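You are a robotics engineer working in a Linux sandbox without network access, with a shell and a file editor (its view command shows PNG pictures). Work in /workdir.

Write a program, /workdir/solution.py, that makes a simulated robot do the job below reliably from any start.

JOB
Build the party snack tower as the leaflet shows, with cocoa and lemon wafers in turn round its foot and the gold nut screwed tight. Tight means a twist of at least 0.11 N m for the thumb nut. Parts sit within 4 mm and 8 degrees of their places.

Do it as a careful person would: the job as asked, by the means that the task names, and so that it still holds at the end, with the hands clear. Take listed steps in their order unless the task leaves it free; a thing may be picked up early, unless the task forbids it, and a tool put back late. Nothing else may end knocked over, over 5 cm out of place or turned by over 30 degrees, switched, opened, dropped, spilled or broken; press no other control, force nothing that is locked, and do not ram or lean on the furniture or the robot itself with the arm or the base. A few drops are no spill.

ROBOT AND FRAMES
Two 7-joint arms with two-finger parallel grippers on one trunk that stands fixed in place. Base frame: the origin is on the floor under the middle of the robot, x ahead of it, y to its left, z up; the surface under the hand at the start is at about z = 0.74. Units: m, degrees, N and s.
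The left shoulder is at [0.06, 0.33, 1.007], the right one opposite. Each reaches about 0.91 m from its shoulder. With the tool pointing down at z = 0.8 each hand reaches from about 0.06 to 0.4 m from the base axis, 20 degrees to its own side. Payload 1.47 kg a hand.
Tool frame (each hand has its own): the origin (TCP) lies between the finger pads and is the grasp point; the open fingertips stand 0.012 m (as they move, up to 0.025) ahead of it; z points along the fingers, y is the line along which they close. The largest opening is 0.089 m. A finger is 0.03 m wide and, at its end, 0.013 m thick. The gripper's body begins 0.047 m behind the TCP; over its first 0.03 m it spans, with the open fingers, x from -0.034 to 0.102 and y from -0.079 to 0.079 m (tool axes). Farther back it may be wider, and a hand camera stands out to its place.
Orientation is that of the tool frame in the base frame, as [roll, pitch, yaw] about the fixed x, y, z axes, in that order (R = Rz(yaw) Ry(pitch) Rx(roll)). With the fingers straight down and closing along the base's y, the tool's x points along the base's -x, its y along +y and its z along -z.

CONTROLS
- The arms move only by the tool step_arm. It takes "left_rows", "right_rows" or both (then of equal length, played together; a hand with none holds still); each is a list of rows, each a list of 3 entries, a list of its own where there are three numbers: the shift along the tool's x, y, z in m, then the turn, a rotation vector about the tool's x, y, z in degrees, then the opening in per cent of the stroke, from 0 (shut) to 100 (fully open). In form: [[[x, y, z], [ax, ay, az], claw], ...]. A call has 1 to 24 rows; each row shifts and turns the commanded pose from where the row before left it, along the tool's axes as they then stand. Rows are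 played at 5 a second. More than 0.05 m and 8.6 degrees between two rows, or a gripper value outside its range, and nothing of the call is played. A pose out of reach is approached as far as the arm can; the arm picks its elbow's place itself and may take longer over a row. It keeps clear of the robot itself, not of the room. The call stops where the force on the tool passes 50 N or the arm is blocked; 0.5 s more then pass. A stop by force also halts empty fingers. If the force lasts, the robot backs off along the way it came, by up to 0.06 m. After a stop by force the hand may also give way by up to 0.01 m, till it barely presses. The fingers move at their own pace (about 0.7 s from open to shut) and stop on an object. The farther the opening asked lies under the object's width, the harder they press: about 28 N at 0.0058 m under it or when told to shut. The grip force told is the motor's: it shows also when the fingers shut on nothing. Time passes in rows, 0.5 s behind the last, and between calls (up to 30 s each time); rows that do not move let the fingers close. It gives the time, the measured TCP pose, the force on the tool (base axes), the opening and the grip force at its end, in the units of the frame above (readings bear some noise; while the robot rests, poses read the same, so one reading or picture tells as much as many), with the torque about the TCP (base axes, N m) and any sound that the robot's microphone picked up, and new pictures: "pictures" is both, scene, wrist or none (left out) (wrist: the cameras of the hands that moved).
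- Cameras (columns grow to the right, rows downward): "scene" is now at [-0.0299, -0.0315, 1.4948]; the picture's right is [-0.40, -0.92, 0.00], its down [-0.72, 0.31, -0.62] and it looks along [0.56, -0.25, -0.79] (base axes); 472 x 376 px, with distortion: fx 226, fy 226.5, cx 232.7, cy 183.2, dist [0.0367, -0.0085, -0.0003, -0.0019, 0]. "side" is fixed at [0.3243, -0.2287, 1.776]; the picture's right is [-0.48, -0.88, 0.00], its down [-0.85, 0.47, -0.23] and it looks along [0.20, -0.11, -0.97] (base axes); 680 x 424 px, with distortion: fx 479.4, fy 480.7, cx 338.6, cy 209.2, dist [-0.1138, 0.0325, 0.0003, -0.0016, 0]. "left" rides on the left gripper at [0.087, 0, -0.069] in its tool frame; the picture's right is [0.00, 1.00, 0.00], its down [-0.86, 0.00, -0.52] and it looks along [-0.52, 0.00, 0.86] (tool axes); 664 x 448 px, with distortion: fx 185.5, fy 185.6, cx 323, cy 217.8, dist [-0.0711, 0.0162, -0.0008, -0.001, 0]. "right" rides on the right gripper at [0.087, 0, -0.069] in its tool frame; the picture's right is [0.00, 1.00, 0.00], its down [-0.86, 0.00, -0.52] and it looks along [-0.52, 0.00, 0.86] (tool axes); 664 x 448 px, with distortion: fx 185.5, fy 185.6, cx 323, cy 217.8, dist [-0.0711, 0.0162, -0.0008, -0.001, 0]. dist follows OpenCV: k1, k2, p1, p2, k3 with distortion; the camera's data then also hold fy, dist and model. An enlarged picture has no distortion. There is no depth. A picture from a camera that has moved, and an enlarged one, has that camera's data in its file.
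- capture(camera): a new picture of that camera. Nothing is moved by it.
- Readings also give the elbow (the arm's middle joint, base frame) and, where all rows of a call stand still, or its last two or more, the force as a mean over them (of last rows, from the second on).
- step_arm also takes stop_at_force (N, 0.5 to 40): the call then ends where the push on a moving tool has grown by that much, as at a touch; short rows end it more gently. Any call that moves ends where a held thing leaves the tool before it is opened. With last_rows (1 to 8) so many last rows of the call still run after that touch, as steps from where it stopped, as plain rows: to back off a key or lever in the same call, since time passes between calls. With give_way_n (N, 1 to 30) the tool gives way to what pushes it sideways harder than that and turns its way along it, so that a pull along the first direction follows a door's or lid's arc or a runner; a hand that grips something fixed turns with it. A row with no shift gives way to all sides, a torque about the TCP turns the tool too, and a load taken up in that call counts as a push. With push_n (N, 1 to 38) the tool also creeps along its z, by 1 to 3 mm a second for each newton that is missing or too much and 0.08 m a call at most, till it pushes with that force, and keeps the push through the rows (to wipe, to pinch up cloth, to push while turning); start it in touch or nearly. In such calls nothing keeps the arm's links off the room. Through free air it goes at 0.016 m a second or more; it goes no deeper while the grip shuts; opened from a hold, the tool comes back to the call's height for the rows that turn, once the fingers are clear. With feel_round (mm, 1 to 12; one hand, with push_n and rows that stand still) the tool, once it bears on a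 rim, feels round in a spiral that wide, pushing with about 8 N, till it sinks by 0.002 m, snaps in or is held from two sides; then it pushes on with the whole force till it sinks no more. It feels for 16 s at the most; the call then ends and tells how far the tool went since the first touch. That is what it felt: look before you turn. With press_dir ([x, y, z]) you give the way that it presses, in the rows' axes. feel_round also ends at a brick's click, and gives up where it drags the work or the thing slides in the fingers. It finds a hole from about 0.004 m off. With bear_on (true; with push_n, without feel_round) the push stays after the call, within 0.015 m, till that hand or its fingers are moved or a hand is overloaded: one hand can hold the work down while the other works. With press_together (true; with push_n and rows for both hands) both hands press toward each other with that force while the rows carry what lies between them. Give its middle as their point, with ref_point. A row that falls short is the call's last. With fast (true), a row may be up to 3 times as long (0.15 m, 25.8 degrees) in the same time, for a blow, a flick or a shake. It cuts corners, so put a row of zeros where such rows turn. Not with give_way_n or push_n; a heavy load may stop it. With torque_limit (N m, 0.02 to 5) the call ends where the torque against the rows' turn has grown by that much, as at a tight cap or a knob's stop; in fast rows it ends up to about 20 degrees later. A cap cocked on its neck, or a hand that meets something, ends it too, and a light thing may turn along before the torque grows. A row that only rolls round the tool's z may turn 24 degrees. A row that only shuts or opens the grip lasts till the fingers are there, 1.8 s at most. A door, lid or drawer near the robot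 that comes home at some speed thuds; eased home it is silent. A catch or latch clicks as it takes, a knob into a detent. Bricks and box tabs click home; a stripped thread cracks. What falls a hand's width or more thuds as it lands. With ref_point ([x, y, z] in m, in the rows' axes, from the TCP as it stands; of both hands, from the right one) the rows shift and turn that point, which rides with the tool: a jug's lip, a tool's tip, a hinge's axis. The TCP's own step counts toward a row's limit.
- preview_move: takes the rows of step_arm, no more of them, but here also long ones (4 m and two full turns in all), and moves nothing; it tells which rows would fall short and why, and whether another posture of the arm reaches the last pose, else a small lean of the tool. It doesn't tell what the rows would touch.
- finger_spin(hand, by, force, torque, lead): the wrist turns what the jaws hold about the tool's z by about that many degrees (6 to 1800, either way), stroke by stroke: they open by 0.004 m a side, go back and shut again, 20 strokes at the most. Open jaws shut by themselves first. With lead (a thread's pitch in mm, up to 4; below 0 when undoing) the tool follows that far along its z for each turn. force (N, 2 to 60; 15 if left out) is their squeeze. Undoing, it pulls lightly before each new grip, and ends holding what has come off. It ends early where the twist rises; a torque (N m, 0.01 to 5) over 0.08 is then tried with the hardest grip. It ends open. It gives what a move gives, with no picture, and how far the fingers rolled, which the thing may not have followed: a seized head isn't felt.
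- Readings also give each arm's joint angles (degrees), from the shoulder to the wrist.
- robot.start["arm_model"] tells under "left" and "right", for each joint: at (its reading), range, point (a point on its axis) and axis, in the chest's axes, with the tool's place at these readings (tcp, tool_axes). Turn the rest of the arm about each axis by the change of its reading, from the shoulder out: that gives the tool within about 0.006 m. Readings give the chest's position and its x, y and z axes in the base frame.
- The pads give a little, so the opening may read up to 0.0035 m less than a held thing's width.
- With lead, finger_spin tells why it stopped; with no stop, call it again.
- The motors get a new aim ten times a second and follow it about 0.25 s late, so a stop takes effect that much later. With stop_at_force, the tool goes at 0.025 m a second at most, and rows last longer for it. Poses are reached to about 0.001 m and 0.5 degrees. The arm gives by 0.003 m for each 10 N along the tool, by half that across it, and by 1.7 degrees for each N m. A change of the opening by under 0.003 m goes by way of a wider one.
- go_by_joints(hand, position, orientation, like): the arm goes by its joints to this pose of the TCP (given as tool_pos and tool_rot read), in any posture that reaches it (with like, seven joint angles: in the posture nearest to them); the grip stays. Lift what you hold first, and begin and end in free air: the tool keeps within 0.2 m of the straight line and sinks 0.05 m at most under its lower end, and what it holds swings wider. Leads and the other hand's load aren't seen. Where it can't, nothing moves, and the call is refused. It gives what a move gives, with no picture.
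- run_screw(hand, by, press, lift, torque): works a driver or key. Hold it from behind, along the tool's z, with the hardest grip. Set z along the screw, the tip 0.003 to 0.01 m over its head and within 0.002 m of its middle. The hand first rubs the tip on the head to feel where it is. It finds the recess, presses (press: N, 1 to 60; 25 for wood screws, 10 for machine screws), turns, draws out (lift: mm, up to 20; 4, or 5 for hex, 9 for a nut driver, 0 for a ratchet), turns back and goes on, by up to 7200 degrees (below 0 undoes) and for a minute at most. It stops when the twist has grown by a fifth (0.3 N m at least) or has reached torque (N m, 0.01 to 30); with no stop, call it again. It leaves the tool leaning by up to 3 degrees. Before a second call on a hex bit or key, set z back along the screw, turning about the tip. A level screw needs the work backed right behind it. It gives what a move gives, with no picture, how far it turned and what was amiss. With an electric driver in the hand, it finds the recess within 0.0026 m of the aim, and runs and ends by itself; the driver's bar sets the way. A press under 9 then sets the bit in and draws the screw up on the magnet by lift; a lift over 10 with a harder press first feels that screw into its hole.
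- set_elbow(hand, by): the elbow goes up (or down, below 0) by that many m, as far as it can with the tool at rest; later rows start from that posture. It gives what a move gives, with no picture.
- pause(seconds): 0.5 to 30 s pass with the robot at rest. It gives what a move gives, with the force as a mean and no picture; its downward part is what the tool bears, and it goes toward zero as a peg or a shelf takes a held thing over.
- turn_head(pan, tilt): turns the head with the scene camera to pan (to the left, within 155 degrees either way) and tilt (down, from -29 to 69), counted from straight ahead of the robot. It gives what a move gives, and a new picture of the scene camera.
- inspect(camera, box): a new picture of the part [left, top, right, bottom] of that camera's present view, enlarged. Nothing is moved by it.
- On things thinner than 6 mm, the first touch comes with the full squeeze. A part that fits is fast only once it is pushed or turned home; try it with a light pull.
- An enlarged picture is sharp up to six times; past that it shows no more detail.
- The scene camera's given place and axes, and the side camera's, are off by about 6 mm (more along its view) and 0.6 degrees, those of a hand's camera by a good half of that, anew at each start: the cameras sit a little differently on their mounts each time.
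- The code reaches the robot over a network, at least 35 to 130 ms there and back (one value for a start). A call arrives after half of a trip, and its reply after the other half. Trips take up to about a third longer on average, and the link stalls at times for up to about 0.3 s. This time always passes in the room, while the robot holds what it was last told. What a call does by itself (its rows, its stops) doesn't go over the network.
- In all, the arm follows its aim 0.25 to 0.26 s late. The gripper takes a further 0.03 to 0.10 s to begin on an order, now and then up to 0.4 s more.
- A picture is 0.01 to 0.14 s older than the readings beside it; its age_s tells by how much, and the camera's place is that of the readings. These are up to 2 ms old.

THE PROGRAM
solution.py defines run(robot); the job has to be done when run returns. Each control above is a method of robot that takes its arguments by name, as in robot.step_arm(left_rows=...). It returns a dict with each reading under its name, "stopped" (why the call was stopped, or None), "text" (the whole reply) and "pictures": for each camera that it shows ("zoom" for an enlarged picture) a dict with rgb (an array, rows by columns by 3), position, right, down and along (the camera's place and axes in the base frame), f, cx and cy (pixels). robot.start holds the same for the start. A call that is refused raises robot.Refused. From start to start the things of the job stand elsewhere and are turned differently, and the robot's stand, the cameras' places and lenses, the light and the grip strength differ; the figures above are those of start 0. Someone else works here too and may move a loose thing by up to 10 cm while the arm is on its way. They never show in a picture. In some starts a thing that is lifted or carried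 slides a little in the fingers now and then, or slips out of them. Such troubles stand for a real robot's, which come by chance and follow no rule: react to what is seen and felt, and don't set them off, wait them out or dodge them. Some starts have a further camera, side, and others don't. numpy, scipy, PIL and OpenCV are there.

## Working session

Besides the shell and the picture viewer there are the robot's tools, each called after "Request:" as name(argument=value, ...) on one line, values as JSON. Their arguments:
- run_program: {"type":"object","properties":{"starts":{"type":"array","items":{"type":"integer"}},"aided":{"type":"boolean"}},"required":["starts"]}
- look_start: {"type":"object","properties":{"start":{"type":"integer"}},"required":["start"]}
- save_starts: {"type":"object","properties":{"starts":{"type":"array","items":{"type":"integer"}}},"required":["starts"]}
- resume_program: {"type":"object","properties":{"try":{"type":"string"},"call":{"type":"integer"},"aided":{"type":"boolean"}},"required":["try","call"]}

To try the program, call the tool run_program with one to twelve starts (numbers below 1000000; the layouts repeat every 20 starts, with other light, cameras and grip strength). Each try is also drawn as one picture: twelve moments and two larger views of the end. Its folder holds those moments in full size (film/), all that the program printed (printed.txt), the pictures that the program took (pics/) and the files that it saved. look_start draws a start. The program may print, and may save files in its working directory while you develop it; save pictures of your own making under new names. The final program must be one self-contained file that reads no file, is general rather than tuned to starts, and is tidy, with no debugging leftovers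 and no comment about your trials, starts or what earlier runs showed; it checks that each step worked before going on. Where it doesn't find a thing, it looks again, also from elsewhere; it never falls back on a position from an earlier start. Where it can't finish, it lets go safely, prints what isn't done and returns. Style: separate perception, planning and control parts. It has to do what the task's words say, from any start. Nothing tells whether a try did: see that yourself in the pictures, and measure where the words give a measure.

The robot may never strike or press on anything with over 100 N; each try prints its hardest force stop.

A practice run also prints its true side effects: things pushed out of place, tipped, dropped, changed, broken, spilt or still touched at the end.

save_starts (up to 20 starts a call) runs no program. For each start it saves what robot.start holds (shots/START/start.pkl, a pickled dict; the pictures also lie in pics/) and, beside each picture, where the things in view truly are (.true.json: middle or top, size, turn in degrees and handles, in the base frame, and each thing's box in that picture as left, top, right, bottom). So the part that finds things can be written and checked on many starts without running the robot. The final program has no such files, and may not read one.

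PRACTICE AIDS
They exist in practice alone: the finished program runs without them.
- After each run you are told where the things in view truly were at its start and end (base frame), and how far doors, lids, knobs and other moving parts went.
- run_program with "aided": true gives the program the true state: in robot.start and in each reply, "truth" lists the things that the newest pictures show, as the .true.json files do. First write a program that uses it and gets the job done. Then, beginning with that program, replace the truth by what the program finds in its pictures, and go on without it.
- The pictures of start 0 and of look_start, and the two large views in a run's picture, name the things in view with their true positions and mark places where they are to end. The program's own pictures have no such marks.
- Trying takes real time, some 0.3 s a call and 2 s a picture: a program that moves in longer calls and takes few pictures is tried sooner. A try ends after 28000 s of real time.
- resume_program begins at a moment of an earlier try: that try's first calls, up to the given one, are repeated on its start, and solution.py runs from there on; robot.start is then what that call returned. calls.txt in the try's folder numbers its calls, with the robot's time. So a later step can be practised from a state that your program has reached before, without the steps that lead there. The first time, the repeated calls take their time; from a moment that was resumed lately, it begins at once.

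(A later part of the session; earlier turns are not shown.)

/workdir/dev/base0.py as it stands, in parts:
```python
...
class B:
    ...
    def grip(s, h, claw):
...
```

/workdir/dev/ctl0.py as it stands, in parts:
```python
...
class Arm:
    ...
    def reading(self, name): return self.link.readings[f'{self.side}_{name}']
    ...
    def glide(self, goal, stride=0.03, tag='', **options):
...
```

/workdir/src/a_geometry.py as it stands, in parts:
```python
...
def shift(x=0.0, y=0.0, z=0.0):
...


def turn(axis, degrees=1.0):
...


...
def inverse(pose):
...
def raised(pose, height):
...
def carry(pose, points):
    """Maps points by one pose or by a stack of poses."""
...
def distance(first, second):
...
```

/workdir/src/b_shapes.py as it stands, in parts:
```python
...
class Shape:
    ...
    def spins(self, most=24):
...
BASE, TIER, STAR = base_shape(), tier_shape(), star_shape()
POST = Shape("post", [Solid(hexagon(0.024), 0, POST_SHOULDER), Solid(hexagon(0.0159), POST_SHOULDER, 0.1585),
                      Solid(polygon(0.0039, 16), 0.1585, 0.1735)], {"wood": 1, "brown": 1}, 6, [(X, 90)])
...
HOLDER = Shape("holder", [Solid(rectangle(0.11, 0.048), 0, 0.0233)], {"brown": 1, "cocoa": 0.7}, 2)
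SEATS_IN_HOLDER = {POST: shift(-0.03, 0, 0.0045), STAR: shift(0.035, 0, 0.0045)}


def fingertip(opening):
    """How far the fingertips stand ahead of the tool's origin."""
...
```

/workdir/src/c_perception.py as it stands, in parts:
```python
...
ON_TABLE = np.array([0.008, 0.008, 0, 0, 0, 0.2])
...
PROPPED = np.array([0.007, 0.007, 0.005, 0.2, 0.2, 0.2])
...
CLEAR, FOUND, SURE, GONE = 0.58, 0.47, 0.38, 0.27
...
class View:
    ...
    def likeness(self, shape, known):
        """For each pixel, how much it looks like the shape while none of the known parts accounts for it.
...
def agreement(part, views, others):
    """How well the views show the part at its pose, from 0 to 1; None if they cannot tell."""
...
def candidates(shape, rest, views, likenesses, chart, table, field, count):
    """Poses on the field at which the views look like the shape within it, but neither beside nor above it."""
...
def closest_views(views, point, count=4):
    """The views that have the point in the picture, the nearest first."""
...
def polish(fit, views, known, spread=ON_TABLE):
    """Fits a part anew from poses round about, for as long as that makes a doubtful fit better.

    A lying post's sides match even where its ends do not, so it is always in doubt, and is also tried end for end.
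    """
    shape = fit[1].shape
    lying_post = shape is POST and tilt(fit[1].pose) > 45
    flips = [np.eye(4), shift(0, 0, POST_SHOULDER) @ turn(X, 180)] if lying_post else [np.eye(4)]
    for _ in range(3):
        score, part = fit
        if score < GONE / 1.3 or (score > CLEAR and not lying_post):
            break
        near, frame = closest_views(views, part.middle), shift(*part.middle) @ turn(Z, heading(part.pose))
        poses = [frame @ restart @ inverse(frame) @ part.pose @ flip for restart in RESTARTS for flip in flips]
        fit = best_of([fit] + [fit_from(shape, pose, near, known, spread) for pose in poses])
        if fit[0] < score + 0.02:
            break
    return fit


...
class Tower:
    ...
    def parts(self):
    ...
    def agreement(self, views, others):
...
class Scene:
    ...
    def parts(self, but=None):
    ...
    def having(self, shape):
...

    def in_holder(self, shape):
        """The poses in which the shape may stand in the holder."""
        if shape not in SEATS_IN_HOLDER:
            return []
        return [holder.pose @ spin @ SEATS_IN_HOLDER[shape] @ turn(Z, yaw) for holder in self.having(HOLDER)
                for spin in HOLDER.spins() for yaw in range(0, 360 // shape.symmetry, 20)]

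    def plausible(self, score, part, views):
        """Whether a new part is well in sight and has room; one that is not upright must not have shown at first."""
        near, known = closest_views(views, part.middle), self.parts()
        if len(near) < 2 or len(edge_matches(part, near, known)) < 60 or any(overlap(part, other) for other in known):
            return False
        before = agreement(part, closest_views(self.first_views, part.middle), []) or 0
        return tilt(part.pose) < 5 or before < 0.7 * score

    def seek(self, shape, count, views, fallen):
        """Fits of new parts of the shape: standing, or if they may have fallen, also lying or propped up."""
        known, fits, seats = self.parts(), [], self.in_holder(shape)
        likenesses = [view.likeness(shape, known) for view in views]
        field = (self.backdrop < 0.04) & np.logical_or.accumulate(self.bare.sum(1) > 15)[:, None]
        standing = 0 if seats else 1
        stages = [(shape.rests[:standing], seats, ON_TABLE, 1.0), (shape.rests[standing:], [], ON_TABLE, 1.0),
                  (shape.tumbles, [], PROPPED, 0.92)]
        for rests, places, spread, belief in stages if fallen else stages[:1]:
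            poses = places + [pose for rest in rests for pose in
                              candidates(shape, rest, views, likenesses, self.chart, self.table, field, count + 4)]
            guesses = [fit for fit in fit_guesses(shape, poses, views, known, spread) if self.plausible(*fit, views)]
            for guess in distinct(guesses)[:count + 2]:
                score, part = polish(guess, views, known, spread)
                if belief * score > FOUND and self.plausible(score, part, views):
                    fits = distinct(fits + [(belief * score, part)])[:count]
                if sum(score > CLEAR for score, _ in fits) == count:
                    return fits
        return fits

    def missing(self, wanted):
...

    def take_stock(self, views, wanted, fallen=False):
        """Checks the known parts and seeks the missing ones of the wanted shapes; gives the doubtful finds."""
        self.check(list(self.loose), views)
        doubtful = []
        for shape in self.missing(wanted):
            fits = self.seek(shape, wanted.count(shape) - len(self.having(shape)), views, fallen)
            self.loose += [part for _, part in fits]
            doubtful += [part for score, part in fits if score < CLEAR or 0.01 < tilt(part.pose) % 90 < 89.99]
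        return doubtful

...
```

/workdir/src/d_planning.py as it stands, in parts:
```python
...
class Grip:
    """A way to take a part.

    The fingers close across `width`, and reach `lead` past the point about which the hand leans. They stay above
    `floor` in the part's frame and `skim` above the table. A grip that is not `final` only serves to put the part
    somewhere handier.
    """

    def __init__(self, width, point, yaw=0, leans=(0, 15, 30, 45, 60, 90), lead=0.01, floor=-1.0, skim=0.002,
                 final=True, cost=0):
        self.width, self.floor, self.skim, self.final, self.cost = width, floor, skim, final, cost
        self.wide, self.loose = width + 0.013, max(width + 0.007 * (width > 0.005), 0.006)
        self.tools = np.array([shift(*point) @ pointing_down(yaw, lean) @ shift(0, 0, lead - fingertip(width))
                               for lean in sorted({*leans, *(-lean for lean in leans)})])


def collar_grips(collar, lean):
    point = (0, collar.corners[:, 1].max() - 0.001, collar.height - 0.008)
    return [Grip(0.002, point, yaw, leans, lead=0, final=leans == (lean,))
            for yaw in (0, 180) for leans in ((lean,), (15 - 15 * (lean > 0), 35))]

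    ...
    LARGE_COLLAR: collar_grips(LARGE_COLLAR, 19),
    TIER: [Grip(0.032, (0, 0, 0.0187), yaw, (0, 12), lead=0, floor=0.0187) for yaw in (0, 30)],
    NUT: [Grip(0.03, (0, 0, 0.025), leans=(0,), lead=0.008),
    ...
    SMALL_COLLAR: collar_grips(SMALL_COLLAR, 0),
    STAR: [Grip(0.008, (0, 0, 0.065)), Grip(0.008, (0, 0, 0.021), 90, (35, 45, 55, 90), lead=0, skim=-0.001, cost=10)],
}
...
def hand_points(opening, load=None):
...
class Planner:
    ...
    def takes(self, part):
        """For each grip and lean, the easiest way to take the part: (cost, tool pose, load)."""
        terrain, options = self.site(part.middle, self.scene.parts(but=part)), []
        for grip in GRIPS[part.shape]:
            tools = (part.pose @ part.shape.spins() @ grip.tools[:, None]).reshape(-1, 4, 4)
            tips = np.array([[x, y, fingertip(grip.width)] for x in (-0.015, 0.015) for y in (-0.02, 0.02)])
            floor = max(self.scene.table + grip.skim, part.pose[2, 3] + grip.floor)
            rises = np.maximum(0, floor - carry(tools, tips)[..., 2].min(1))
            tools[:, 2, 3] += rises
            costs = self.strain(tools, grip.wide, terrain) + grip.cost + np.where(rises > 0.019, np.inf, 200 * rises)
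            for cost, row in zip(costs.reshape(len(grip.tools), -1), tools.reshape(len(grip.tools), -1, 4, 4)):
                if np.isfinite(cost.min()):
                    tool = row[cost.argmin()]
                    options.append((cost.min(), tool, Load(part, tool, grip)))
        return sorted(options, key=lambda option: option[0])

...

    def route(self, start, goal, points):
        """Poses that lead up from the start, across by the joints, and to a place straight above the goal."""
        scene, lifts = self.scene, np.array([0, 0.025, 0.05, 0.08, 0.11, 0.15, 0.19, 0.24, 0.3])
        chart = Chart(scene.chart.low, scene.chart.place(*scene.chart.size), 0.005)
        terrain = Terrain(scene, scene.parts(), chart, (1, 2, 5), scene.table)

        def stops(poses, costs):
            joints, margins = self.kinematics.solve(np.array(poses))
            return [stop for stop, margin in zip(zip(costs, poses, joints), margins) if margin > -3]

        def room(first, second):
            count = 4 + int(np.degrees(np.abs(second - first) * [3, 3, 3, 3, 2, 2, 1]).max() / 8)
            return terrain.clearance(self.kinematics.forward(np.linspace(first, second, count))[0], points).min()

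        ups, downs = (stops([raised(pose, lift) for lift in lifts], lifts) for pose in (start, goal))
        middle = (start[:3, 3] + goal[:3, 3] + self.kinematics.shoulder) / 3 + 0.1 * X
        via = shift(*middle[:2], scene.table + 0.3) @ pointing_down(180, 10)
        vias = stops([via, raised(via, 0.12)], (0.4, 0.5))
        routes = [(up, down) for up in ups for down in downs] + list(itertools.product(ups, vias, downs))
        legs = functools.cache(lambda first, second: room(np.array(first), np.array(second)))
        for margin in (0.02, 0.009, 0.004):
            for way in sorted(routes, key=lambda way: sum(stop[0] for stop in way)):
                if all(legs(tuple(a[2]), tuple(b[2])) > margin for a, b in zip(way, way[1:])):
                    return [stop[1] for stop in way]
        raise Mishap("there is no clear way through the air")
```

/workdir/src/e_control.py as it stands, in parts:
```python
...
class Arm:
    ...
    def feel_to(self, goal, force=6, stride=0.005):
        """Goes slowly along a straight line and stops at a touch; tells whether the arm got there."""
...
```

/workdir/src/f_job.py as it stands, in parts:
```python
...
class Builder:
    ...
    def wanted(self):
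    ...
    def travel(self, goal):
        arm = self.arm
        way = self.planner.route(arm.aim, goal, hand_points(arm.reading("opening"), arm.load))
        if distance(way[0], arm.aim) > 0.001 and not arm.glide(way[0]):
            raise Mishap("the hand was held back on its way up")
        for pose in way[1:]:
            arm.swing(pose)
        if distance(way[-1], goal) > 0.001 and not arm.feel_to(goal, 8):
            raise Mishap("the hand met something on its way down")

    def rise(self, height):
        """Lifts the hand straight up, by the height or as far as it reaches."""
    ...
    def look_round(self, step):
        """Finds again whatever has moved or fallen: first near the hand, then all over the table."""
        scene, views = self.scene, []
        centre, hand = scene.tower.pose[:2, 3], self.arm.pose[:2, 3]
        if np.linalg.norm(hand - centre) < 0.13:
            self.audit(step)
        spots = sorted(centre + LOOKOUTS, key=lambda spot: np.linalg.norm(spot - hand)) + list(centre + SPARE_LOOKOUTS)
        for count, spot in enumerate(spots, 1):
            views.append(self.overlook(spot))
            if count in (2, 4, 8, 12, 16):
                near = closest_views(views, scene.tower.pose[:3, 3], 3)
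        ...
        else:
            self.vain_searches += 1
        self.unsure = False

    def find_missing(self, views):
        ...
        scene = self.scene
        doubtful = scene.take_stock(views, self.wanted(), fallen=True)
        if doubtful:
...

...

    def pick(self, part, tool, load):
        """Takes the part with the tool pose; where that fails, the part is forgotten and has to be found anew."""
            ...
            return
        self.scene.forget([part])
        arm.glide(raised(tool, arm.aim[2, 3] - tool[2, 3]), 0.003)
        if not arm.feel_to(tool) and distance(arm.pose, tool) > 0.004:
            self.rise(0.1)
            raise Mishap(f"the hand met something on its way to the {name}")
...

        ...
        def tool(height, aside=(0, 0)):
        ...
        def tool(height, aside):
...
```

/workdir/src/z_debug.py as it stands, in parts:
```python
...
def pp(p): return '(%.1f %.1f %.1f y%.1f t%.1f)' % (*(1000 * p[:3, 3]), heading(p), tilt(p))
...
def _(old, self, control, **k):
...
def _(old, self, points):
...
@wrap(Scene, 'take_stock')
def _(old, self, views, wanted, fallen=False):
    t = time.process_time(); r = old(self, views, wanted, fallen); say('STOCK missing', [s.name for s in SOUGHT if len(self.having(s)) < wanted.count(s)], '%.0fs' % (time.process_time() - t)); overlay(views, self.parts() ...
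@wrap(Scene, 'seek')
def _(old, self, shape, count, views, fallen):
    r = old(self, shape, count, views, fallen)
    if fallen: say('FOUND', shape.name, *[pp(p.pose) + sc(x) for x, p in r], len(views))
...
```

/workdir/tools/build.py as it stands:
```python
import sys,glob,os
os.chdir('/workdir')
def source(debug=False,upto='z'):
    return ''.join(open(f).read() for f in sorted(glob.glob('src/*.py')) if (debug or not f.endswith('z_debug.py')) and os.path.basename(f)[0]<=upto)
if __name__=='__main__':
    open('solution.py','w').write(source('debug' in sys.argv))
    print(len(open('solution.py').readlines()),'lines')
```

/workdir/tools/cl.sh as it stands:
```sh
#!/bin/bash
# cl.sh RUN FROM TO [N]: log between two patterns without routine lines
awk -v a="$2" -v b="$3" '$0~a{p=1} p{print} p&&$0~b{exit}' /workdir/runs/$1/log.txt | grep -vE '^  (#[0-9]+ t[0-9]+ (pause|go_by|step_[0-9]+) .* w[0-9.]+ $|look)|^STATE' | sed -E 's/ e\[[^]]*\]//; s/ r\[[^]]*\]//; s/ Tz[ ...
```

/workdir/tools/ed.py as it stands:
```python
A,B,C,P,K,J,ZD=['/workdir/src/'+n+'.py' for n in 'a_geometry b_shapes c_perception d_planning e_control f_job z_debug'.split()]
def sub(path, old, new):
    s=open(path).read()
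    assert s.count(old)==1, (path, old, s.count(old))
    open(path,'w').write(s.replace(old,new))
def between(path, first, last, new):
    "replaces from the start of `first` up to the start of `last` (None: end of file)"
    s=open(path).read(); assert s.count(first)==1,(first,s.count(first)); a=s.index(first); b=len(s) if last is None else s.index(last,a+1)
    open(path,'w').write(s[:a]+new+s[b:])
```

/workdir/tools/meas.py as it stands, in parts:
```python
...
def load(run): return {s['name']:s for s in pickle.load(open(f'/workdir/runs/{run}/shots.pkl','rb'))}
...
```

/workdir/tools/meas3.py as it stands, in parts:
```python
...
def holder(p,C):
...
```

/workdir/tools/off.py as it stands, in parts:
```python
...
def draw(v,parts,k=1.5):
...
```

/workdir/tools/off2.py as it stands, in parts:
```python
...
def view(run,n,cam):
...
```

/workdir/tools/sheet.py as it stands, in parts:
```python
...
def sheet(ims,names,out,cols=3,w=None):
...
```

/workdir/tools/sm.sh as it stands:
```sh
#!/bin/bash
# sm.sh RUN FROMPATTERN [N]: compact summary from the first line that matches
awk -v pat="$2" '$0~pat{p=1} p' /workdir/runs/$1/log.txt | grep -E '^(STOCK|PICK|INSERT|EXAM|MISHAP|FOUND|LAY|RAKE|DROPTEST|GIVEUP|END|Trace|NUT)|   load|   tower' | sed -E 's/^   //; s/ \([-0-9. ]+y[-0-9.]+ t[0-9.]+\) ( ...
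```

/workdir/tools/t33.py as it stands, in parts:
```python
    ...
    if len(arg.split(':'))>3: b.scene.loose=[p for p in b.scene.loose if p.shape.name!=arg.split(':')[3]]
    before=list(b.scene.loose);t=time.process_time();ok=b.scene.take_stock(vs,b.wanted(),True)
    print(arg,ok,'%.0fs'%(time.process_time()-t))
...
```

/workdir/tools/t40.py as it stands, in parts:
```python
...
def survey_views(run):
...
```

View /workdir/view/a.png

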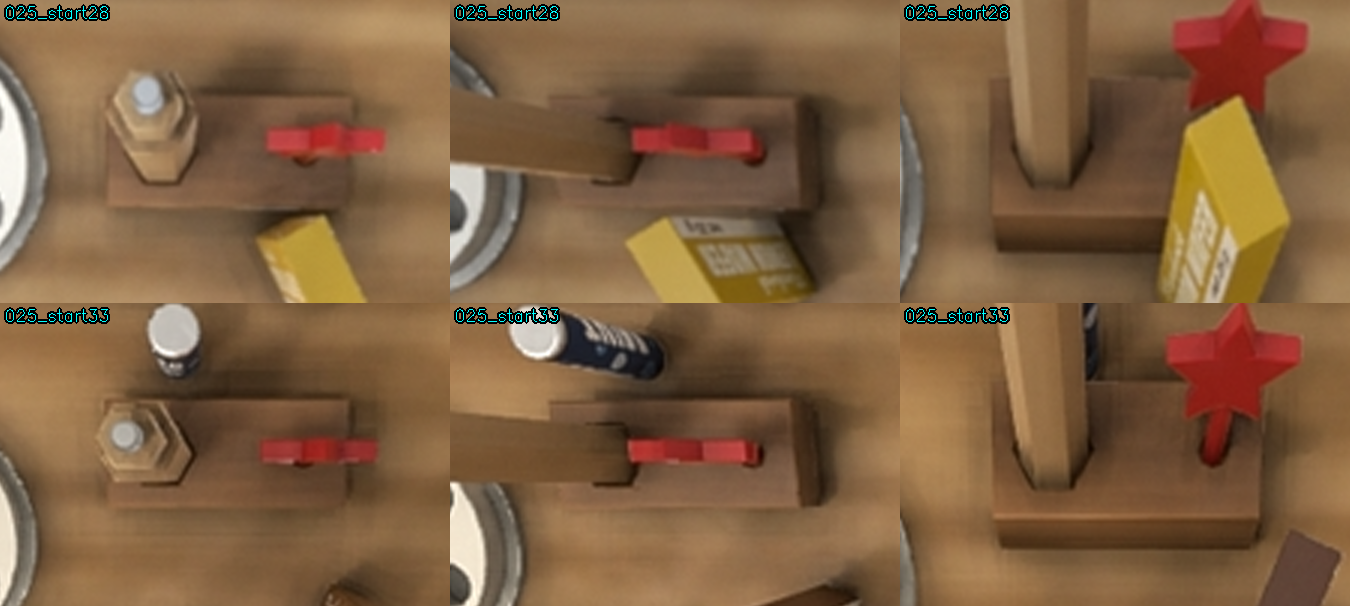

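```bash
cd /workdir && export OMP_NUM_THREADS=1 && cd tools && python3 - <<'E'
from ed import *
# holder from the star
between(C, "    def in_holder(self, shape):", "    def plausible(", '''    def likely_poses(self, shape, rests, views, count):
        """Poses in any of the rests at which the views look like the shape."""
        likenesses = [view.likeness(shape, self.parts()) for view in views]
        field = (self.backdrop < 0.04) & np.logical_or.accumulate(self.bare.sum(1) > 15)[:, None]
        return [pose for rest in rests
                for pose in candidates(shape, rest, views, likenesses, self.chart, self.table, field, count)]

    def holder_poses(self, shape, views):
        """The poses in which the shape may stand in the holder, or for the holder itself, under a standing star."""
        if shape is HOLDER:
            return [star @ spin @ inverse(SEATS_IN_HOLDER[STAR])
                    for star in self.likely_poses(STAR, STAR.rests[:1], views, 2) for spin in STAR.spins()]
        if shape not in SEATS_IN_HOLDER:
            return []
        return [holder.pose @ spin @ SEATS_IN_HOLDER[shape] @ turn(Z, yaw) for holder in self.having(HOLDER)
                for spin in HOLDER.spins() for yaw in range(0, 360 // shape.symmetry, 20)]

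''')
between(C, "        known, fits, seats = self.parts(), [], self.in_holder(shape)", "            guesses = [fit", '''        known, fits, seats = self.parts(), [], self.holder_poses(shape, views)
        standing = 0 if seats and shape is not HOLDER else 1
        stages = [(shape.rests[:standing], seats, ON_TABLE, 1.0), (shape.rests[standing:], [], ON_TABLE, 1.0),
                  (shape.tumbles, [], PROPPED, 0.92)]
        for rests, places, spread, belief in stages if fallen and shape is not HOLDER else stages[:1]:
            poses = places + self.likely_poses(shape, rests, views, count + 4)
''')
sub(C, '''    A lying post's sides match even where its ends do not, so it is always in doubt, and is also tried end for end.
''', '''    The sides of the holder and of a lying post match even where their ends do not, so these are always in doubt.
    The post is also tried end for end.
''')
sub(C, "(score > CLEAR and not lying_post)", "(score > CLEAR and not lying_post and shape is not HOLDER)")
sub(B, '''SEATS_IN_HOLDER = {POST: shift(-0.03, 0, 0.0045), STAR: shift(0.035, 0, 0.0045)}
''', '''SEATS_IN_HOLDER = {POST: shift(-0.03, 0, 0.0045), STAR: shift(0.035, 0, 0.0045)}
STAR.rests[0] = shift(0, 0, 0.0045)  # it stands only in the holder
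''')
E
sed -n '/def seek/,/return fits$/p' ../src/c_perception.py
(python3 t40.py 025_start28 025_start33 025_start34 024_start22 024_start23 024_start24 024_start25 024_start27 > /tmp/a.txt & python3 t40.py 023_start21 022_start11 022_start12 022_start26 022_start29 018_start0 018_start15 018_start9 017_start6 > /tmp/b.txt; wait; cat /tmp/a.txt /tmp/b.txt)
```

```text
    def seek(self, shape, count, views, fallen):
        """Fits of new parts of the shape: standing, or if they may have fallen, also lying or propped up."""
        known, fits, seats = self.parts(), [], self.holder_poses(shape, views)
        standing = 0 if seats and shape is not HOLDER else 1
        stages = [(shape.rests[:standing], seats, ON_TABLE, 1.0), (shape.rests[standing:], [], ON_TABLE, 1.0),
                  (shape.tumbles, [], PROPPED, 0.92)]
        for rests, places, spread, belief in stages if fallen and shape is not HOLDER else stages[:1]:
            poses = places + self.likely_poses(shape, rests, views, count + 4)
            guesses = [fit for fit in fit_guesses(shape, poses, views, known, spread) if self.plausible(*fit, views)]
            for guess in distinct(guesses)[:count + 2]:
                score, part = polish(guess, views, known, spread)
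                if belief * score > FOUND and self.plausible(score, part, views):
                    fits = distinct(fits + [(belief * score, part)])[:count]
                if sum(score > CLEAR for score, _ in fits) == count:
                    return fits
025_start28 9 missing [] holde:62(1) 29s
025_start33 9 missing [] holde:68(1) 25s
025_start34 9 missing [] holde:76(1) 24s
024_start22 9 missing [] holde:73(0) 27s
024_start23 9 missing [] holde:73(1) 28s
024_start24 9 missing [] upper:53(0) large:48(3) small:57(0) holde:65(1) post:57(1) 37s
024_start25 9 missing [] holde:72(1) 24s
024_start27 9 missing [] holde:76(0) 27s
023_start21 9 missing [] holde:68(0) 28s
022_start11 9 missing [] holde:74(1) post:57(1) 28s
022_start12 9 missing [] holde:67(1) 25s
022_start26 9 missing [] holde:73(0) 25s
022_start29 9 missing [] holde:71(1) 28s
018_start0 9 missing [] holde:71(0) 28s
018_start15 9 missing [] holde:68(1) 24s
018_start9 9 missing [] holde:73(1) 24s
017_start6 9 missing [] holde:76(1) 24s
```

```bash
cd /workdir && export OMP_NUM_THREADS=1 && cd tools && grep -E 'CAL|STOCK' ../runs/024_start24/log.txt ../runs/023_start24/log.txt | head -8; cat > t41.py <<'E'
from t40 import *
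run=sys.argv[1];b,vs=survey_views(run);s=b.scene;ims=[];names=[]
for p in s.loose:
    if p.shape.name in sys.argv[2:]:
        near=closest_views(vs,p.middle);print(p.shape.name,pp(p.pose),agreement(p,near,s.parts(but=p)),[agreement(p,[v],s.parts(but=p)) for v in near])
        for v in near[:3]: ims.append(draw(v,[p],k=2,crop=(p.middle,110)));names.append(run)
sheet(ims,names,'/workdir/view/a.png',3,440)
E
python3 t41.py 024_start24 "large collar" "upper tier"
```

```text
../runs/024_start24/log.txt:CAL 8 [0.6 1.3 1.4] [ 0.11 -0.1  -0.15] (395.0 -194.5 739.8 y30.1 t0.0)
../runs/024_start24/log.txt:STOCK missing [] 36s
../runs/024_start24/log.txt:CAL 11 [0.8 0.2 1.7] [-0.03 -0.14 -0.17] (395.1 -194.5 739.1 y30.1 t0.0)
../runs/024_start24/log.txt:STOCK missing ['mint roll'] 72s
../runs/024_start24/log.txt:STOCK missing [] 22s
../runs/024_start24/log.txt:STOCK missing [] 18s
../runs/024_start24/log.txt:STOCK missing [] 48s
../runs/024_start24/log.txt:STOCK missing [] 59s
upper tier (570.3 -294.8 739.8 y32.8 t0.0) 0.5460899100217343 [0.5678244827566524, 0.542243010215232, 0.5352122894744704, 0.5387829784203677]
large collar (388.5 23.3 739.8 y0.0 t0.0) 0.48435035251869857 [0.4222399654150217, 0.5131025791480178, 0.5054106162265469, 0.5012448568539792]
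```

View /workdir/view/a.png

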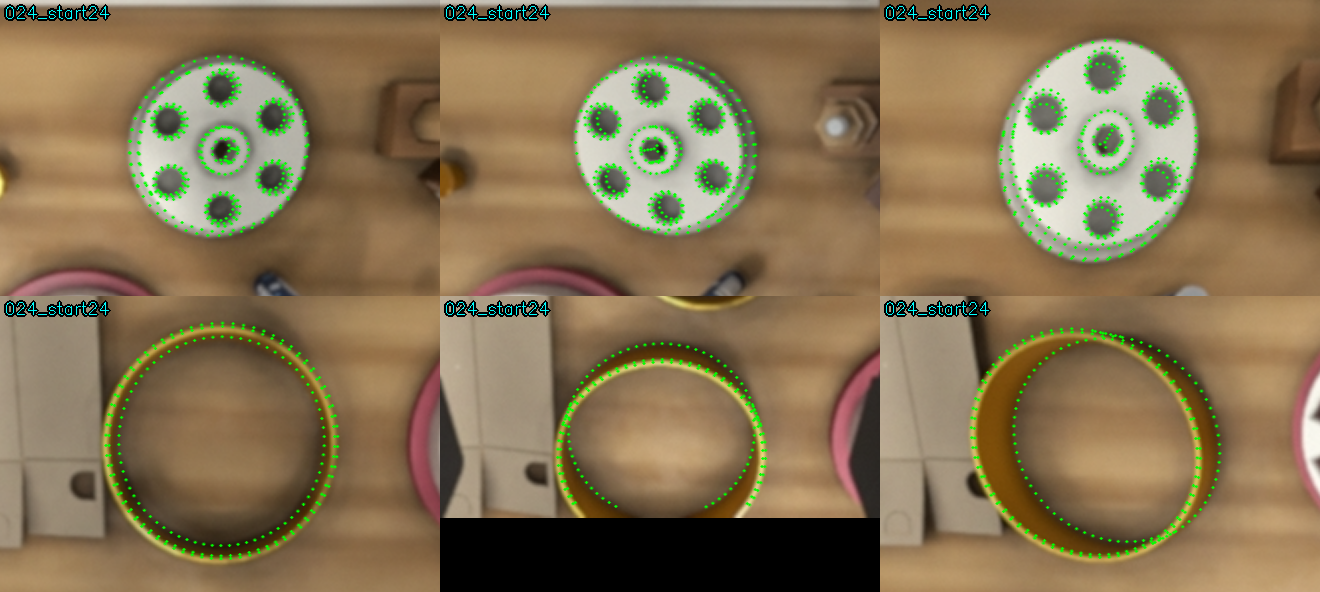

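```bash
cd /workdir && export OMP_NUM_THREADS=1 && cd tools && python3 - <<'E'
from ed import *
sub(C, "    def seek(self, shape, count, views, fallen):", "    def seek(self, shape, count, views, fallen, least):")
sub(C, "if belief * score > FOUND and", "if belief * score > least and")
sub(C, "    def take_stock(self, views, wanted, fallen=False):", "    def take_stock(self, views, wanted, fallen=False, least=FOUND):")
sub(C, "len(self.having(shape)), views, fallen)", "len(self.having(shape)), views, fallen, least)")
sub(J, "doubtful = scene.take_stock(views, self.wanted(), fallen=True)", "doubtful = scene.take_stock(views, self.wanted(), fallen=True, least=SURE)")
sub(J, "            self.vain_searches += 1\n", "            self.vain_searches += scene.missing(self.wanted()) != [HOLDER]\n")
sub(ZD, """def _(old, self, views, wanted, fallen=False):
    t = time.process_time(); r = old(self, views, wanted, fallen);""", """def _(old, self, views, wanted, **k):
    t = time.process_time(); r = old(self, views, wanted, **k);""")
sub(ZD, """def _(old, self, shape, count, views, fallen):
    r = old(self, shape, count, views, fallen)""", """def _(old, self, shape, count, views, fallen, least):
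    r = old(self, shape, count, views, fallen, least)""")

# route from the real posture
sub(P, '''    def route(self, start, goal, points):
        """Poses that lead up from the start, across by the joints, and to a place straight above the goal."""''',
'''    def route(self, start, posture, goal, points):
        """Poses that lead up from the start, across by the joints, and to a place straight above the goal."""''')
sub(P, '''        ups, downs = (stops([raised(pose, lift) for lift in lifts], lifts) for pose in (start, goal))
''', '''        ups, downs = (stops([raised(pose, lift) for lift in lifts], lifts) for pose in (start, goal))
        ups = [(0, start, np.radians(posture))] + [up for up in ups if up[0] > 0]
''')
sub(J, '''        way = self.planner.route(arm.aim, goal, hand_points(arm.reading("opening"), arm.load))
''', '''        points = hand_points(arm.reading("opening"), arm.load)
        way = self.planner.route(arm.aim, arm.reading("joint angles"), goal, points)
''')

# feeling for the surface
sub(P, '''    The fingers close across `width`, and reach `lead` past the point about which the hand leans. They stay above
    `floor` in the part's frame and `skim` above the table. A grip that is not `final` only serves to put the part
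    somewhere handier.
''', '''    The fingers close across `width`, and reach `lead` past the point about which the hand leans. They stay `skim`
    above the table and above the part's own `floor`. A grip that is not `final` only serves to put the part
    somewhere handier.
''')
sub(P, '''                               for lean in sorted({*leans, *(-lean for lean in leans)})])
''', '''                               for lean in sorted({*leans, *(-lean for lean in leans)})])

    def gap(self, part, tools, table):
        """How far the shut fingertips stay above the table or the part's floor, at one tool pose or at a stack."""
        tips = np.array([[x, y, fingertip(self.width)] for x in (-0.015, 0.015) for y in (-0.02, 0.02)])
        return carry(tools, tips)[..., 2].min(-1) - max(table, part.pose[2, 3] + self.floor)
''')
sub(P, "lead=0, floor=0.0187) for", "lead=0, floor=0.0175, skim=0.001) for")
sub(P, "    STAR: [Grip(0.008, (0, 0, 0.065)), Grip(0.008, (0, 0, 0.021), 90, (35, 45, 55, 90), lead=0, skim=-0.001, cost=10)],", "    STAR: [Grip(0.008, (0, 0, 0.065)), Grip(0.008, (0, 0, 0.021), 90, (35, 45, 55, 90), lead=0.004, skim=0, cost=10)],")
between(P, "            tips = np.array([[x, y, fingertip(grip.width)]", "            tools[:, 2, 3] += rises", '''            rises = np.maximum(0, grip.skim - grip.gap(part, tools, self.scene.table))
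''')
sub(J, '''        arm.glide(raised(tool, arm.aim[2, 3] - tool[2, 3]), 0.003)
        if not arm.feel_to(tool) and distance(arm.pose, tool) > 0.004:
            self.rise(0.1)''', '''        if not self.reach_down(part, tool, load.grip):
            self.rise(0.1)''')
sub(J, '''    def pick(self, part, tool, load):''', '''    def reach_down(self, part, tool, grip):
        """Lowers the open fingers round the part; tells whether they got to the tool pose.

        The tips come forward as the fingers shut. Close above a surface they feel for it first, and back off.
        """
        arm, gap = self.arm, grip.gap(part, tool, self.scene.table)
        arm.glide(raised(tool, arm.aim[2, 3] - tool[2, 3]), 0.003)
        if gap > 0.004:
            return arm.feel_to(tool) or distance(arm.pose, tool) < 0.004
        if not arm.feel_to(raised(tool, 0.003)):
            return False
        advance = max(0, fingertip(grip.width) - fingertip(grip.wide))
        untouched = arm.feel_to(raised(tool, -gap - advance - 0.003), 2.5, 0.0015)
        return arm.glide(tool if untouched else raised(arm.aim, advance + grip.skim), 0.002)

    def pick(self, part, tool, load):''')
E
cd .. && sed -n '/^GRIPS/,/^}/p' src/d_planning.py; cat tools/t33.py | grep -n take_stock; sed -i 's/take_stock(vs,b.wanted(),True)/take_stock(vs,b.wanted(),True,SURE)/' tools/t33.py; echo '{"drop": {"star": 1, "mint roll": 1}}' > dev/cfg.json; python3 tools/build.py debug
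```

```text
GRIPS = {
    POST: [Grip(0.024, (0, 0, 0.1185)), Grip(0.0277, (0, 0, 0.115), 90, LYING, cost=10),
           Grip(0.0277, (0, 0, 0.075), 90, LYING, cost=20), Grip(0.0277, (0, 0, 0.03), 90, (90,), final=False)],
    COCOA: WAFER_GRIPS,
    LEMON: WAFER_GRIPS,
    LARGE_COLLAR: collar_grips(LARGE_COLLAR, 19),
    TIER: [Grip(0.032, (0, 0, 0.0187), yaw, (0, 12), lead=0, floor=0.0175, skim=0.001) for yaw in (0, 30)],
    NUT: [Grip(0.03, (0, 0, 0.025), leans=(0,), lead=0.008),
          Grip(0.03, (0, 0, 0.025), leans=(20, 45, 60, 90, 135), lead=0.008, final=False)],
    ROLL: [Grip(0.02, (0, 0, 0.059)), Grip(0.02, (0, 0, 0.03), leans=(90,), final=False)],
    SMALL_COLLAR: collar_grips(SMALL_COLLAR, 0),
    STAR: [Grip(0.008, (0, 0, 0.065)), Grip(0.008, (0, 0, 0.021), 90, (35, 45, 55, 90), lead=0.004, skim=0, cost=10)],
}
3:# t33.py RUN:STATE:COUNT[:SHAPE] : re-run take_stock on the views after a state
14:    before=list(b.scene.loose);t=time.process_time();ok=b.scene.take_stock(vs,b.wanted(),True)
2027 lines
```

Request:
run_program(starts=[30,36,37,38])

```text
start 30: the program ran to its end; ended at 1666 s after 793 calls; force stops 0; side effects: none; picture: runs/026_start30/film.png
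truly, at the start (base frame, m): tower base middle [0.465, -0.148, 0.757], turned -95.0 degrees; six-sided post middle [0.64, -0.385, 0.831], turned -90.0 degrees; cocoa wafer middle [0.41, -0.513, 0.786], turned -51.0 degrees; lemon wafer middle [0.465, -0.563, 0.786], turned -1.0 degrees; cocoa wafer middle [0.479, -0.304, 0.786], turned -117.0 degrees; lemon wafer middle [0.479, -0.372, 0.786], turned -2.0 degrees; cocoa wafer middle [0.367, -0.407, 0.786], turned 2.0 degrees; lemon wafer middle [0.576, -0.48, 0.786], turned -33.0 degrees; upper tier middle [0.635, -0.255, 0.753], turned -90.0 degrees; mint roll middle [0.38, -0.349, 0.775], turned 31.0 degrees; mint roll middle [0.429, -0.444, 0.775], turned -178.0 degrees; mint roll middle [0.428, -0.277, 0.775], turned 125.0 degrees; mint roll middle [0.659, -0.148, 0.775], turned 131.0 degrees; mint roll middle [0.606, -0.154, 0.775], turned -27.0 degrees; mint roll middle [0.674, -0.551, 0.775], turned -75.0 degrees; large gold collar middle [0.416, 0.043, 0.757], turned 180.0 degrees
truly, at the end (base frame, m): tower base middle [0.463, -0.149, 0.757], turned -95.0 degrees; six-sided post middle [0.463, -0.149, 0.838], turned 25.0 degrees; cocoa wafer middle [0.517, -0.153, 0.798], turned 85.0 degrees; lemon wafer middle [0.493, -0.104, 0.798], turned 145.0 degrees; cocoa wafer middle [0.44, -0.1, 0.798], turned -154.0 degrees; lemon wafer middle [0.408, -0.145, 0.798], turned -95.0 degrees; cocoa wafer middle [0.433, -0.193, 0.798], turned 146.0 degrees; lemon wafer middle [0.486, -0.198, 0.798], turned 25.0 degrees; upper tier middle [0.462, -0.149, 0.9], turned 25.0 degrees; mint roll middle [0.445, -0.11, 0.927], turned -35.0 degrees; mint roll middle [0.486, -0.114, 0.927], turned -46.0 degrees;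 mint roll middle [0.421, -0.144, 0.927], turned -15.0 degrees; mint roll middle [0.479, -0.187, 0.927], turned 127.0 degrees; mint roll middle [0.504, -0.153, 0.927], turned 118.0 degrees; mint roll middle [0.439, -0.183, 0.927], turned -34.0 degrees; large gold collar middle [0.463, -0.149, 0.769], turned -172.0 degrees
Mishap: the large collar has slipped out of the fingers.
Mishap: the nut does not go in.
Mishap: the nut does not go in.
Mishap: the mint roll has slipped out of the fingers.
Mishap: the star has slipped out of the fingers.
The tower is built and its nut is tight.

start 36: the program ran to its end; ended at 3723 s after 1413 calls; force stops 0; side effects: none; picture: runs/026_start36/film.png
truly, at the start (base frame, m): tower base middle [0.34, -0.163, 0.757], turned -93.0 degrees; six-sided post middle [0.54, -0.385, 0.831], turned -90.0 degrees; cocoa wafer middle [0.304, -0.508, 0.786], turned -9.0 degrees; lemon wafer middle [0.407, -0.495, 0.786], turned 115.0 degrees; cocoa wafer middle [0.383, -0.358, 0.786], turned 83.0 degrees; lemon wafer middle [0.237, -0.325, 0.786], turned 92.0 degrees; cocoa wafer middle [0.273, -0.452, 0.786], turned -142.0 degrees; lemon wafer middle [0.396, -0.415, 0.786], turned -97.0 degrees; upper tier middle [0.533, -0.248, 0.753], turned -85.0 degrees; mint roll middle [0.466, -0.584, 0.775], turned -78.0 degrees; mint roll middle [0.462, -0.432, 0.775], turned -93.0 degrees; mint roll middle [0.302, -0.339, 0.775], turned -171.0 degrees; mint roll middle [0.533, -0.513, 0.775], turned 93.0 degrees; mint roll middle [0.647, -0.449, 0.775], turned -89.0 degrees; mint roll middle [0.478, -0.055, 0.775], turned -35.0 degrees; large gold collar middle [0.334, 0.046, 0.757], turned -91.0 degrees
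truly, at the end (base frame, m): tower base middle [0.338, -0.163, 0.757], turned -94.0 degrees; six-sided post middle [0.338, -0.164, 0.838], turned 27.0 degrees; cocoa wafer middle [0.313, -0.115, 0.798], turned -153.0 degrees; lemon wafer middle [0.362, -0.212, 0.798], turned -153.0 degrees; cocoa wafer middle [0.309, -0.208, 0.798], turned 147.0 degrees; lemon wafer middle [0.368, -0.118, 0.798], turned 146.0 degrees; cocoa wafer middle [0.393, -0.167, 0.798], turned -94.0 degrees; lemon wafer middle [0.284, -0.16, 0.798], turned -93.0 degrees; upper tier middle [0.339, -0.164, 0.9], turned -153.0 degrees; mint roll middle [0.298, -0.162, 0.927], turned 99.0 degrees; mint roll middle [0.381, -0.166, 0.927], turned 38.0 degrees; mint roll middle [0.32, -0.126, 0.927], turned -57.0 degrees; mint roll middle [0.357, -0.201, 0.927], turned 136.0 degrees; mint roll middle [0.316, -0.199, 0.927], turned 103.0 degrees; mint roll middle [0.362, -0.129, 0.927], turned -8.0 degrees; large gold collar middle [0.338, -0.163, 0.769], turned -6.0 degrees
Mishap: the large collar does not go in.
Mishap: the mint roll has slipped out of the fingers.
Mishap: the hand met something on its way to the mint roll.
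Mishap: the star has slipped out of the fingers.
Mishap: the hand met something on its way to the star.
Mishap: the hand met something on its way to the star.
Mishap: the hand met something on its way to the star.
Mishap: the star does not sit right.
Mishap: no star is to be found.
Mishap: no star is to be found.
Mishap: no star is to be found.
Giving up the step with the star does not come off
Not done: 1 x star not in place.

start 37: the program ran to its end; ended at 1192 s after 596 calls; force stops 0; side effects: none; picture: runs/026_start37/film.png
truly, at the start (base frame, m): tower base middle [0.389, -0.232, 0.757], turned -89.0 degrees; six-sided post middle [0.59, -0.435, 0.831], turned -90.0 degrees; cocoa wafer middle [0.484, -0.438, 0.786], turned -170.0 degrees; lemon wafer middle [0.621, -0.134, 0.786], turned 44.0 degrees; cocoa wafer middle [0.38, -0.454, 0.786], turned -110.0 degrees; lemon wafer middle [0.384, -0.398, 0.786], turned -162.0 degrees; cocoa wafer middle [0.597, -0.66, 0.786], turned 121.0 degrees; lemon wafer middle [0.509, -0.597, 0.786], turned -173.0 degrees; upper tier middle [0.585, -0.305, 0.753], turned -90.0 degrees; mint roll middle [0.289, -0.419, 0.775], turned 59.0 degrees; mint roll middle [0.393, -0.35, 0.775], turned 68.0 degrees; mint roll middle [0.315, -0.467, 0.775], turned -137.0 degrees; mint roll middle [0.316, -0.532, 0.775], turned 48.0 degrees; mint roll middle [0.593, -0.201, 0.775], turned 129.0 degrees; mint roll middle [0.473, -0.387, 0.775], turned 155.0 degrees; large gold collar middle [0.381, 0.024, 0.757], turned -90.0 degrees
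truly, at the end (base frame, m): tower base middle [0.388, -0.231, 0.757], turned -89.0 degrees; six-sided post middle [0.388, -0.232, 0.838], turned -29.0 degrees; cocoa wafer middle [0.414, -0.183, 0.798], turned -29.0 degrees; lemon wafer middle [0.36, -0.186, 0.798], turned 31.0 degrees; cocoa wafer middle [0.333, -0.232, 0.798], turned -89.0 degrees; lemon wafer middle [0.442, -0.23, 0.798], turned 91.0 degrees; cocoa wafer middle [0.415, -0.278, 0.798], turned -149.0 degrees; lemon wafer middle [0.361, -0.278, 0.798], turned 151.0 degrees; upper tier middle [0.388, -0.232, 0.9], turned 91.0 degrees; mint roll middle [0.366, -0.195, 0.927], turned -33.0 degrees; mint roll middle [0.346, -0.232, 0.927], turned 129.0 degrees; mint roll middle [0.41, -0.267, 0.927], turned 44.0 degrees; mint roll middle [0.408, -0.195, 0.927], turned -100.0 degrees; mint roll middle [0.367, -0.268, 0.927], turned 148.0 degrees; mint roll middle [0.43, -0.231, 0.927], turned 0.0 degrees; large gold collar middle [0.388, -0.231, 0.769], turned 14.0 degrees
Mishap: the mint roll has slipped out of the fingers.
Mishap: the star has slipped out of the fingers.
The tower is built and its nut is tight.

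start 38: the program ran to its end; ended at 1828 s after 744 calls; force stops 0; side effects: tower star on the floor; picture: runs/026_start38/film.png
truly, at the start (base frame, m): tower base middle [0.41, -0.215, 0.757], turned -98.0 degrees; six-sided post middle [0.59, -0.435, 0.831], turned -90.0 degrees; cocoa wafer middle [0.416, -0.458, 0.786], turned 78.0 degrees; lemon wafer middle [0.399, -0.37, 0.786], turned 89.0 degrees; cocoa wafer middle [0.468, -0.526, 0.786], turned -124.0 degrees; lemon wafer middle [0.312, -0.404, 0.786], turned -173.0 degrees; cocoa wafer middle [0.282, -0.355, 0.786], turned -103.0 degrees; lemon wafer middle [0.457, -0.591, 0.786], turned 36.0 degrees; upper tier middle [0.585, -0.305, 0.753], turned -90.0 degrees; mint roll middle [0.569, -0.119, 0.775], turned 16.0 degrees; mint roll middle [0.496, -0.429, 0.775], turned 173.0 degrees; mint roll middle [0.374, -0.493, 0.775], turned -103.0 degrees; mint roll middle [0.521, -0.59, 0.775], turned 69.0 degrees; mint roll middle [0.477, -0.355, 0.775], turned -106.0 degrees; mint roll middle [0.515, -0.533, 0.775], turned -178.0 degrees; large gold collar middle [0.392, 0.009, 0.757], turned -9.0 degrees
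truly, at the end (base frame, m): tower base middle [0.408, -0.216, 0.757], turned -98.0 degrees; six-sided post middle [0.408, -0.216, 0.838], turned 82.0 degrees; cocoa wafer middle [0.462, -0.224, 0.798], turned 82.0 degrees; lemon wafer middle [0.428, -0.267, 0.798], turned 22.0 degrees; cocoa wafer middle [0.374, -0.258, 0.798], turned -38.0 degrees; lemon wafer middle [0.442, -0.173, 0.798], turned -38.0 degrees; cocoa wafer middle [0.389, -0.165, 0.798], turned 22.0 degrees; lemon wafer middle [0.354, -0.208, 0.798], turned -98.0 degrees; upper tier middle [0.408, -0.216, 0.9], turned -38.0 degrees; mint roll middle [0.435, -0.182, 0.927], turned 69.0 degrees; mint roll middle [0.366, -0.209, 0.927], turned -101.0 degrees; mint roll middle [0.424, -0.254, 0.927], turned -22.0 degrees; mint roll middle [0.449, -0.222, 0.927], turned -149.0 degrees; mint roll middle [0.382, -0.248, 0.927], turned -113.0 degrees; mint roll middle [0.393, -0.176, 0.927], turned 53.0 degrees; large gold collar middle [0.408, -0.216, 0.769], turned 72.0 degrees
Mishap: the mint roll has slipped out of the fingers.
Mishap: the star has slipped out of the fingers.
Mishap: the star does not sit right.
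Mishap: no star is to be found.
Mishap: no star is to be found.
Mishap: no star is to be found.
Giving up the step with the star does not come off
Not done: 1 x star not in place.
```

```bash
cd /workdir && tools/cl.sh 026_start38 'DROPTEST star' 'no star is' 75; echo ======; tools/sm.sh 026_start37 'DROPTEST star' 20
```

```text
DROPTEST star 0.07 0.00
MISHAP #547 the star has slipped out of the fingers
   tower 58 (408.5 -215.9 738.9 y21.6 t0.0) moved [-0.4 -0.1 -0.7] lean [0.3 0.1 -1.8]
   check hol:58(0.6)
   fits star 77 77 36 29 29 28 27 26 26 (590.9 -499.9 744.1 y-97.7 t0.0)
FOUND star (590.9 -499.9 744.1 y-97.7 t0.0)77 2
STOCK missing [] 2s
PICK star (590.9 -499.9 744.1 y-97.7 t0.0) tool (590.9 -499.9 823.9 y82.3 t180.0) w 0.008 True
   check hol:65(1.1) sta:64(2.1)
   load 61 moved [-8.3 -0.6 7.1] [0.2 9.1 0.1]
   tower 45 (408.1 -214.6 739.9 y22.9 t0.0) moved [-0.4 1.2 0.2] lean [0.3 0.1 -1.7]
   load 62 moved [1.5 0.5 0.2] [-0.0 -0.1 0.1]
   tower 42 (408.5 -215.2 739.4 y22.8 t0.0) moved [0.4 -0.5 -0.3] lean [0.2 0.0 -1.8]
SEAT (408.8 -215.7 931.7 y141.0 t0.2) tool (402.9 -211.5 1019.5 y-39.3 t171.2)
  #574 t1161 step_8 z1.0282 F[-0.2, -0.1, 0.6] w0.0080 STOP 
INSERT star True calls 4 [-0.8 -1.2 8.7]
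  #576 t1164 step_9 z1.0979 F[0.2, -0.6, 0.3] w0.0155 heard: thud
   tower 43 (408.6 -215.0 739.9 y22.9 t0.0) moved [0.1 0.1 0.2] lean [0.2 0.0 -1.8]
   fits star 0 0 0 (409.2 -214.7 941.4 y139.2 t5.0)
EXAM star not seen
   tower 43 (408.4 -214.9 739.0 y22.1 t0.0) moved [-0.3 0.2 -0.7] lean [0.1 0.0 -1.1]
   fits star 0 0 0 (406.5 -216.5 928.1 y142.3 t1.6)
EXAM star not seen
MISHAP #588 the star does not sit right
   tower 50 (408.4 -215.2 739.4 y21.8 t0.0) moved [0.1 -0.3 -0.3] lean [0.0 0.0 -0.6]
   fits star 0 0 0 (408.0 -215.6 945.9 y140.4 t2.5)
EXAM star not seen
   tower 51 (408.3 -215.3 738.9 y21.7 t0.0) moved [-0.1 -0.1 -0.8] lean [0.0 0.0 -0.6]
   check hol:70(0.9)
   fits star 0 0 0 0 0 0 0 0 0 (588.8 -427.2 744.1 y91.7 t0.0)
   fits star  
   fits star 3 1 1 0 0 0 0 0 0 (700.6 -306.5 747.4 y-12.8 t56.4)
FOUND star 2
STOCK missing ['star'] 72s
   tower 52 (408.6 -215.3 739.5 y21.6 t0.0) moved [0.3 -0.0 -0.2] lean [0.0 0.0 -0.5]
   check hol:66(0.1)
   fits star 0 0 0 0 0 0 0 0 0 (588.6 -425.0 744.1 y113.4 t0.0)
   fits star  
   fits star 0 0 0 (846.1 -543.7 740.7 y140.0 t50.6)
FOUND star 4
STOCK missing ['star'] 76s
   tower 52 (408.7 -215.4 739.5 y21.5 t0.0) moved [0.1 -0.1 -0.1] lean [-0.0 0.0 -0.5]
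   check hol:61(0.4)
   fits star 0 0 0 0 0 0 0 0 0 (591.8 -507.3 744.1 y-90.2 t0.0)
   fits star  
   fits star  
FOUND star 8
STOCK missing ['star'] 72s
   tower 47 (408.5 -215.4 739.3 y21.6 t0.0) moved [-0.2 -0.0 -0.3] lean [-0.1 -0.0 -0.5]
   check hol:57(0.2)
   fits star 0 0 0 0 0 0 0 0 0 (590.3 -497.7 744.1 y48.7 t0.0)
   fits star  
   fits star  
FOUND star 8
STOCK missing ['star'] 74s
   tower 45 (408.6 -215.4 739.7 y21.7 t0.0) moved [0.1 0.1 0.0] lean [-0.1 -0.0 -0.5]
   check hol:58(0.2)
   fits star 0 0 0 0 0 0 0 0 0 (591.4 -497.8 744.1 y-51.0 t0.0)
   fits star  
   fits star  
FOUND star 8
STOCK missing ['star'] 75s
MISHAP #645 no star is to be found
======
DROPTEST star 0.09 0.00
MISHAP #553 the star has slipped out of the fingers
tower 54 [0.2 -0.2 -0.2] lean [0.3 0.4 -0.2]; FOUND star (590.5 -500.4 743.6 y85.1 t0.0)75 2
STOCK missing [] 2s
PICK star tool (590.5 -500.4 823.5 y-94.9 t180.0) w 0.008 True
load 76 [0.0 0.1 -0.5] [0.1 0.0 0.0]; tower 41 [-0.9 2.2 0.1] lean [0.3 0.4 -0.2]; load 78 [0.0 -0.1 -0.4] [-0.1 -0.0 0.1]; tower 40 [0.4 -1.4 -1.0] lean [0.3 0.3 -0.2]; INSERT star True calls 4 [0.2 0.0 0.4]
tower 44 [-0.1 1.0 -0.3] lean [0.3 0.2 -0.2]; EXAM star True [-0.8 -0.3 0.0] tilt 0.7
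tower 48 [0.0 -0.7 -0.6] lean [0.2 0.2 -0.3]; EXAM roll True [0.4 0.3 -0.1] tilt 0.1
EXAM roll True [0.2 0.1 0.0] tilt 0.6
EXAM roll True [0.5 -0.2 0.2] tilt 0.7
EXAM roll True [0.3 -0.5 0.5] tilt 0.7
EXAM roll True [0.3 0.9 0.4] tilt 1.1
EXAM roll True [0.4 0.1 0.3] tilt 1.5
```

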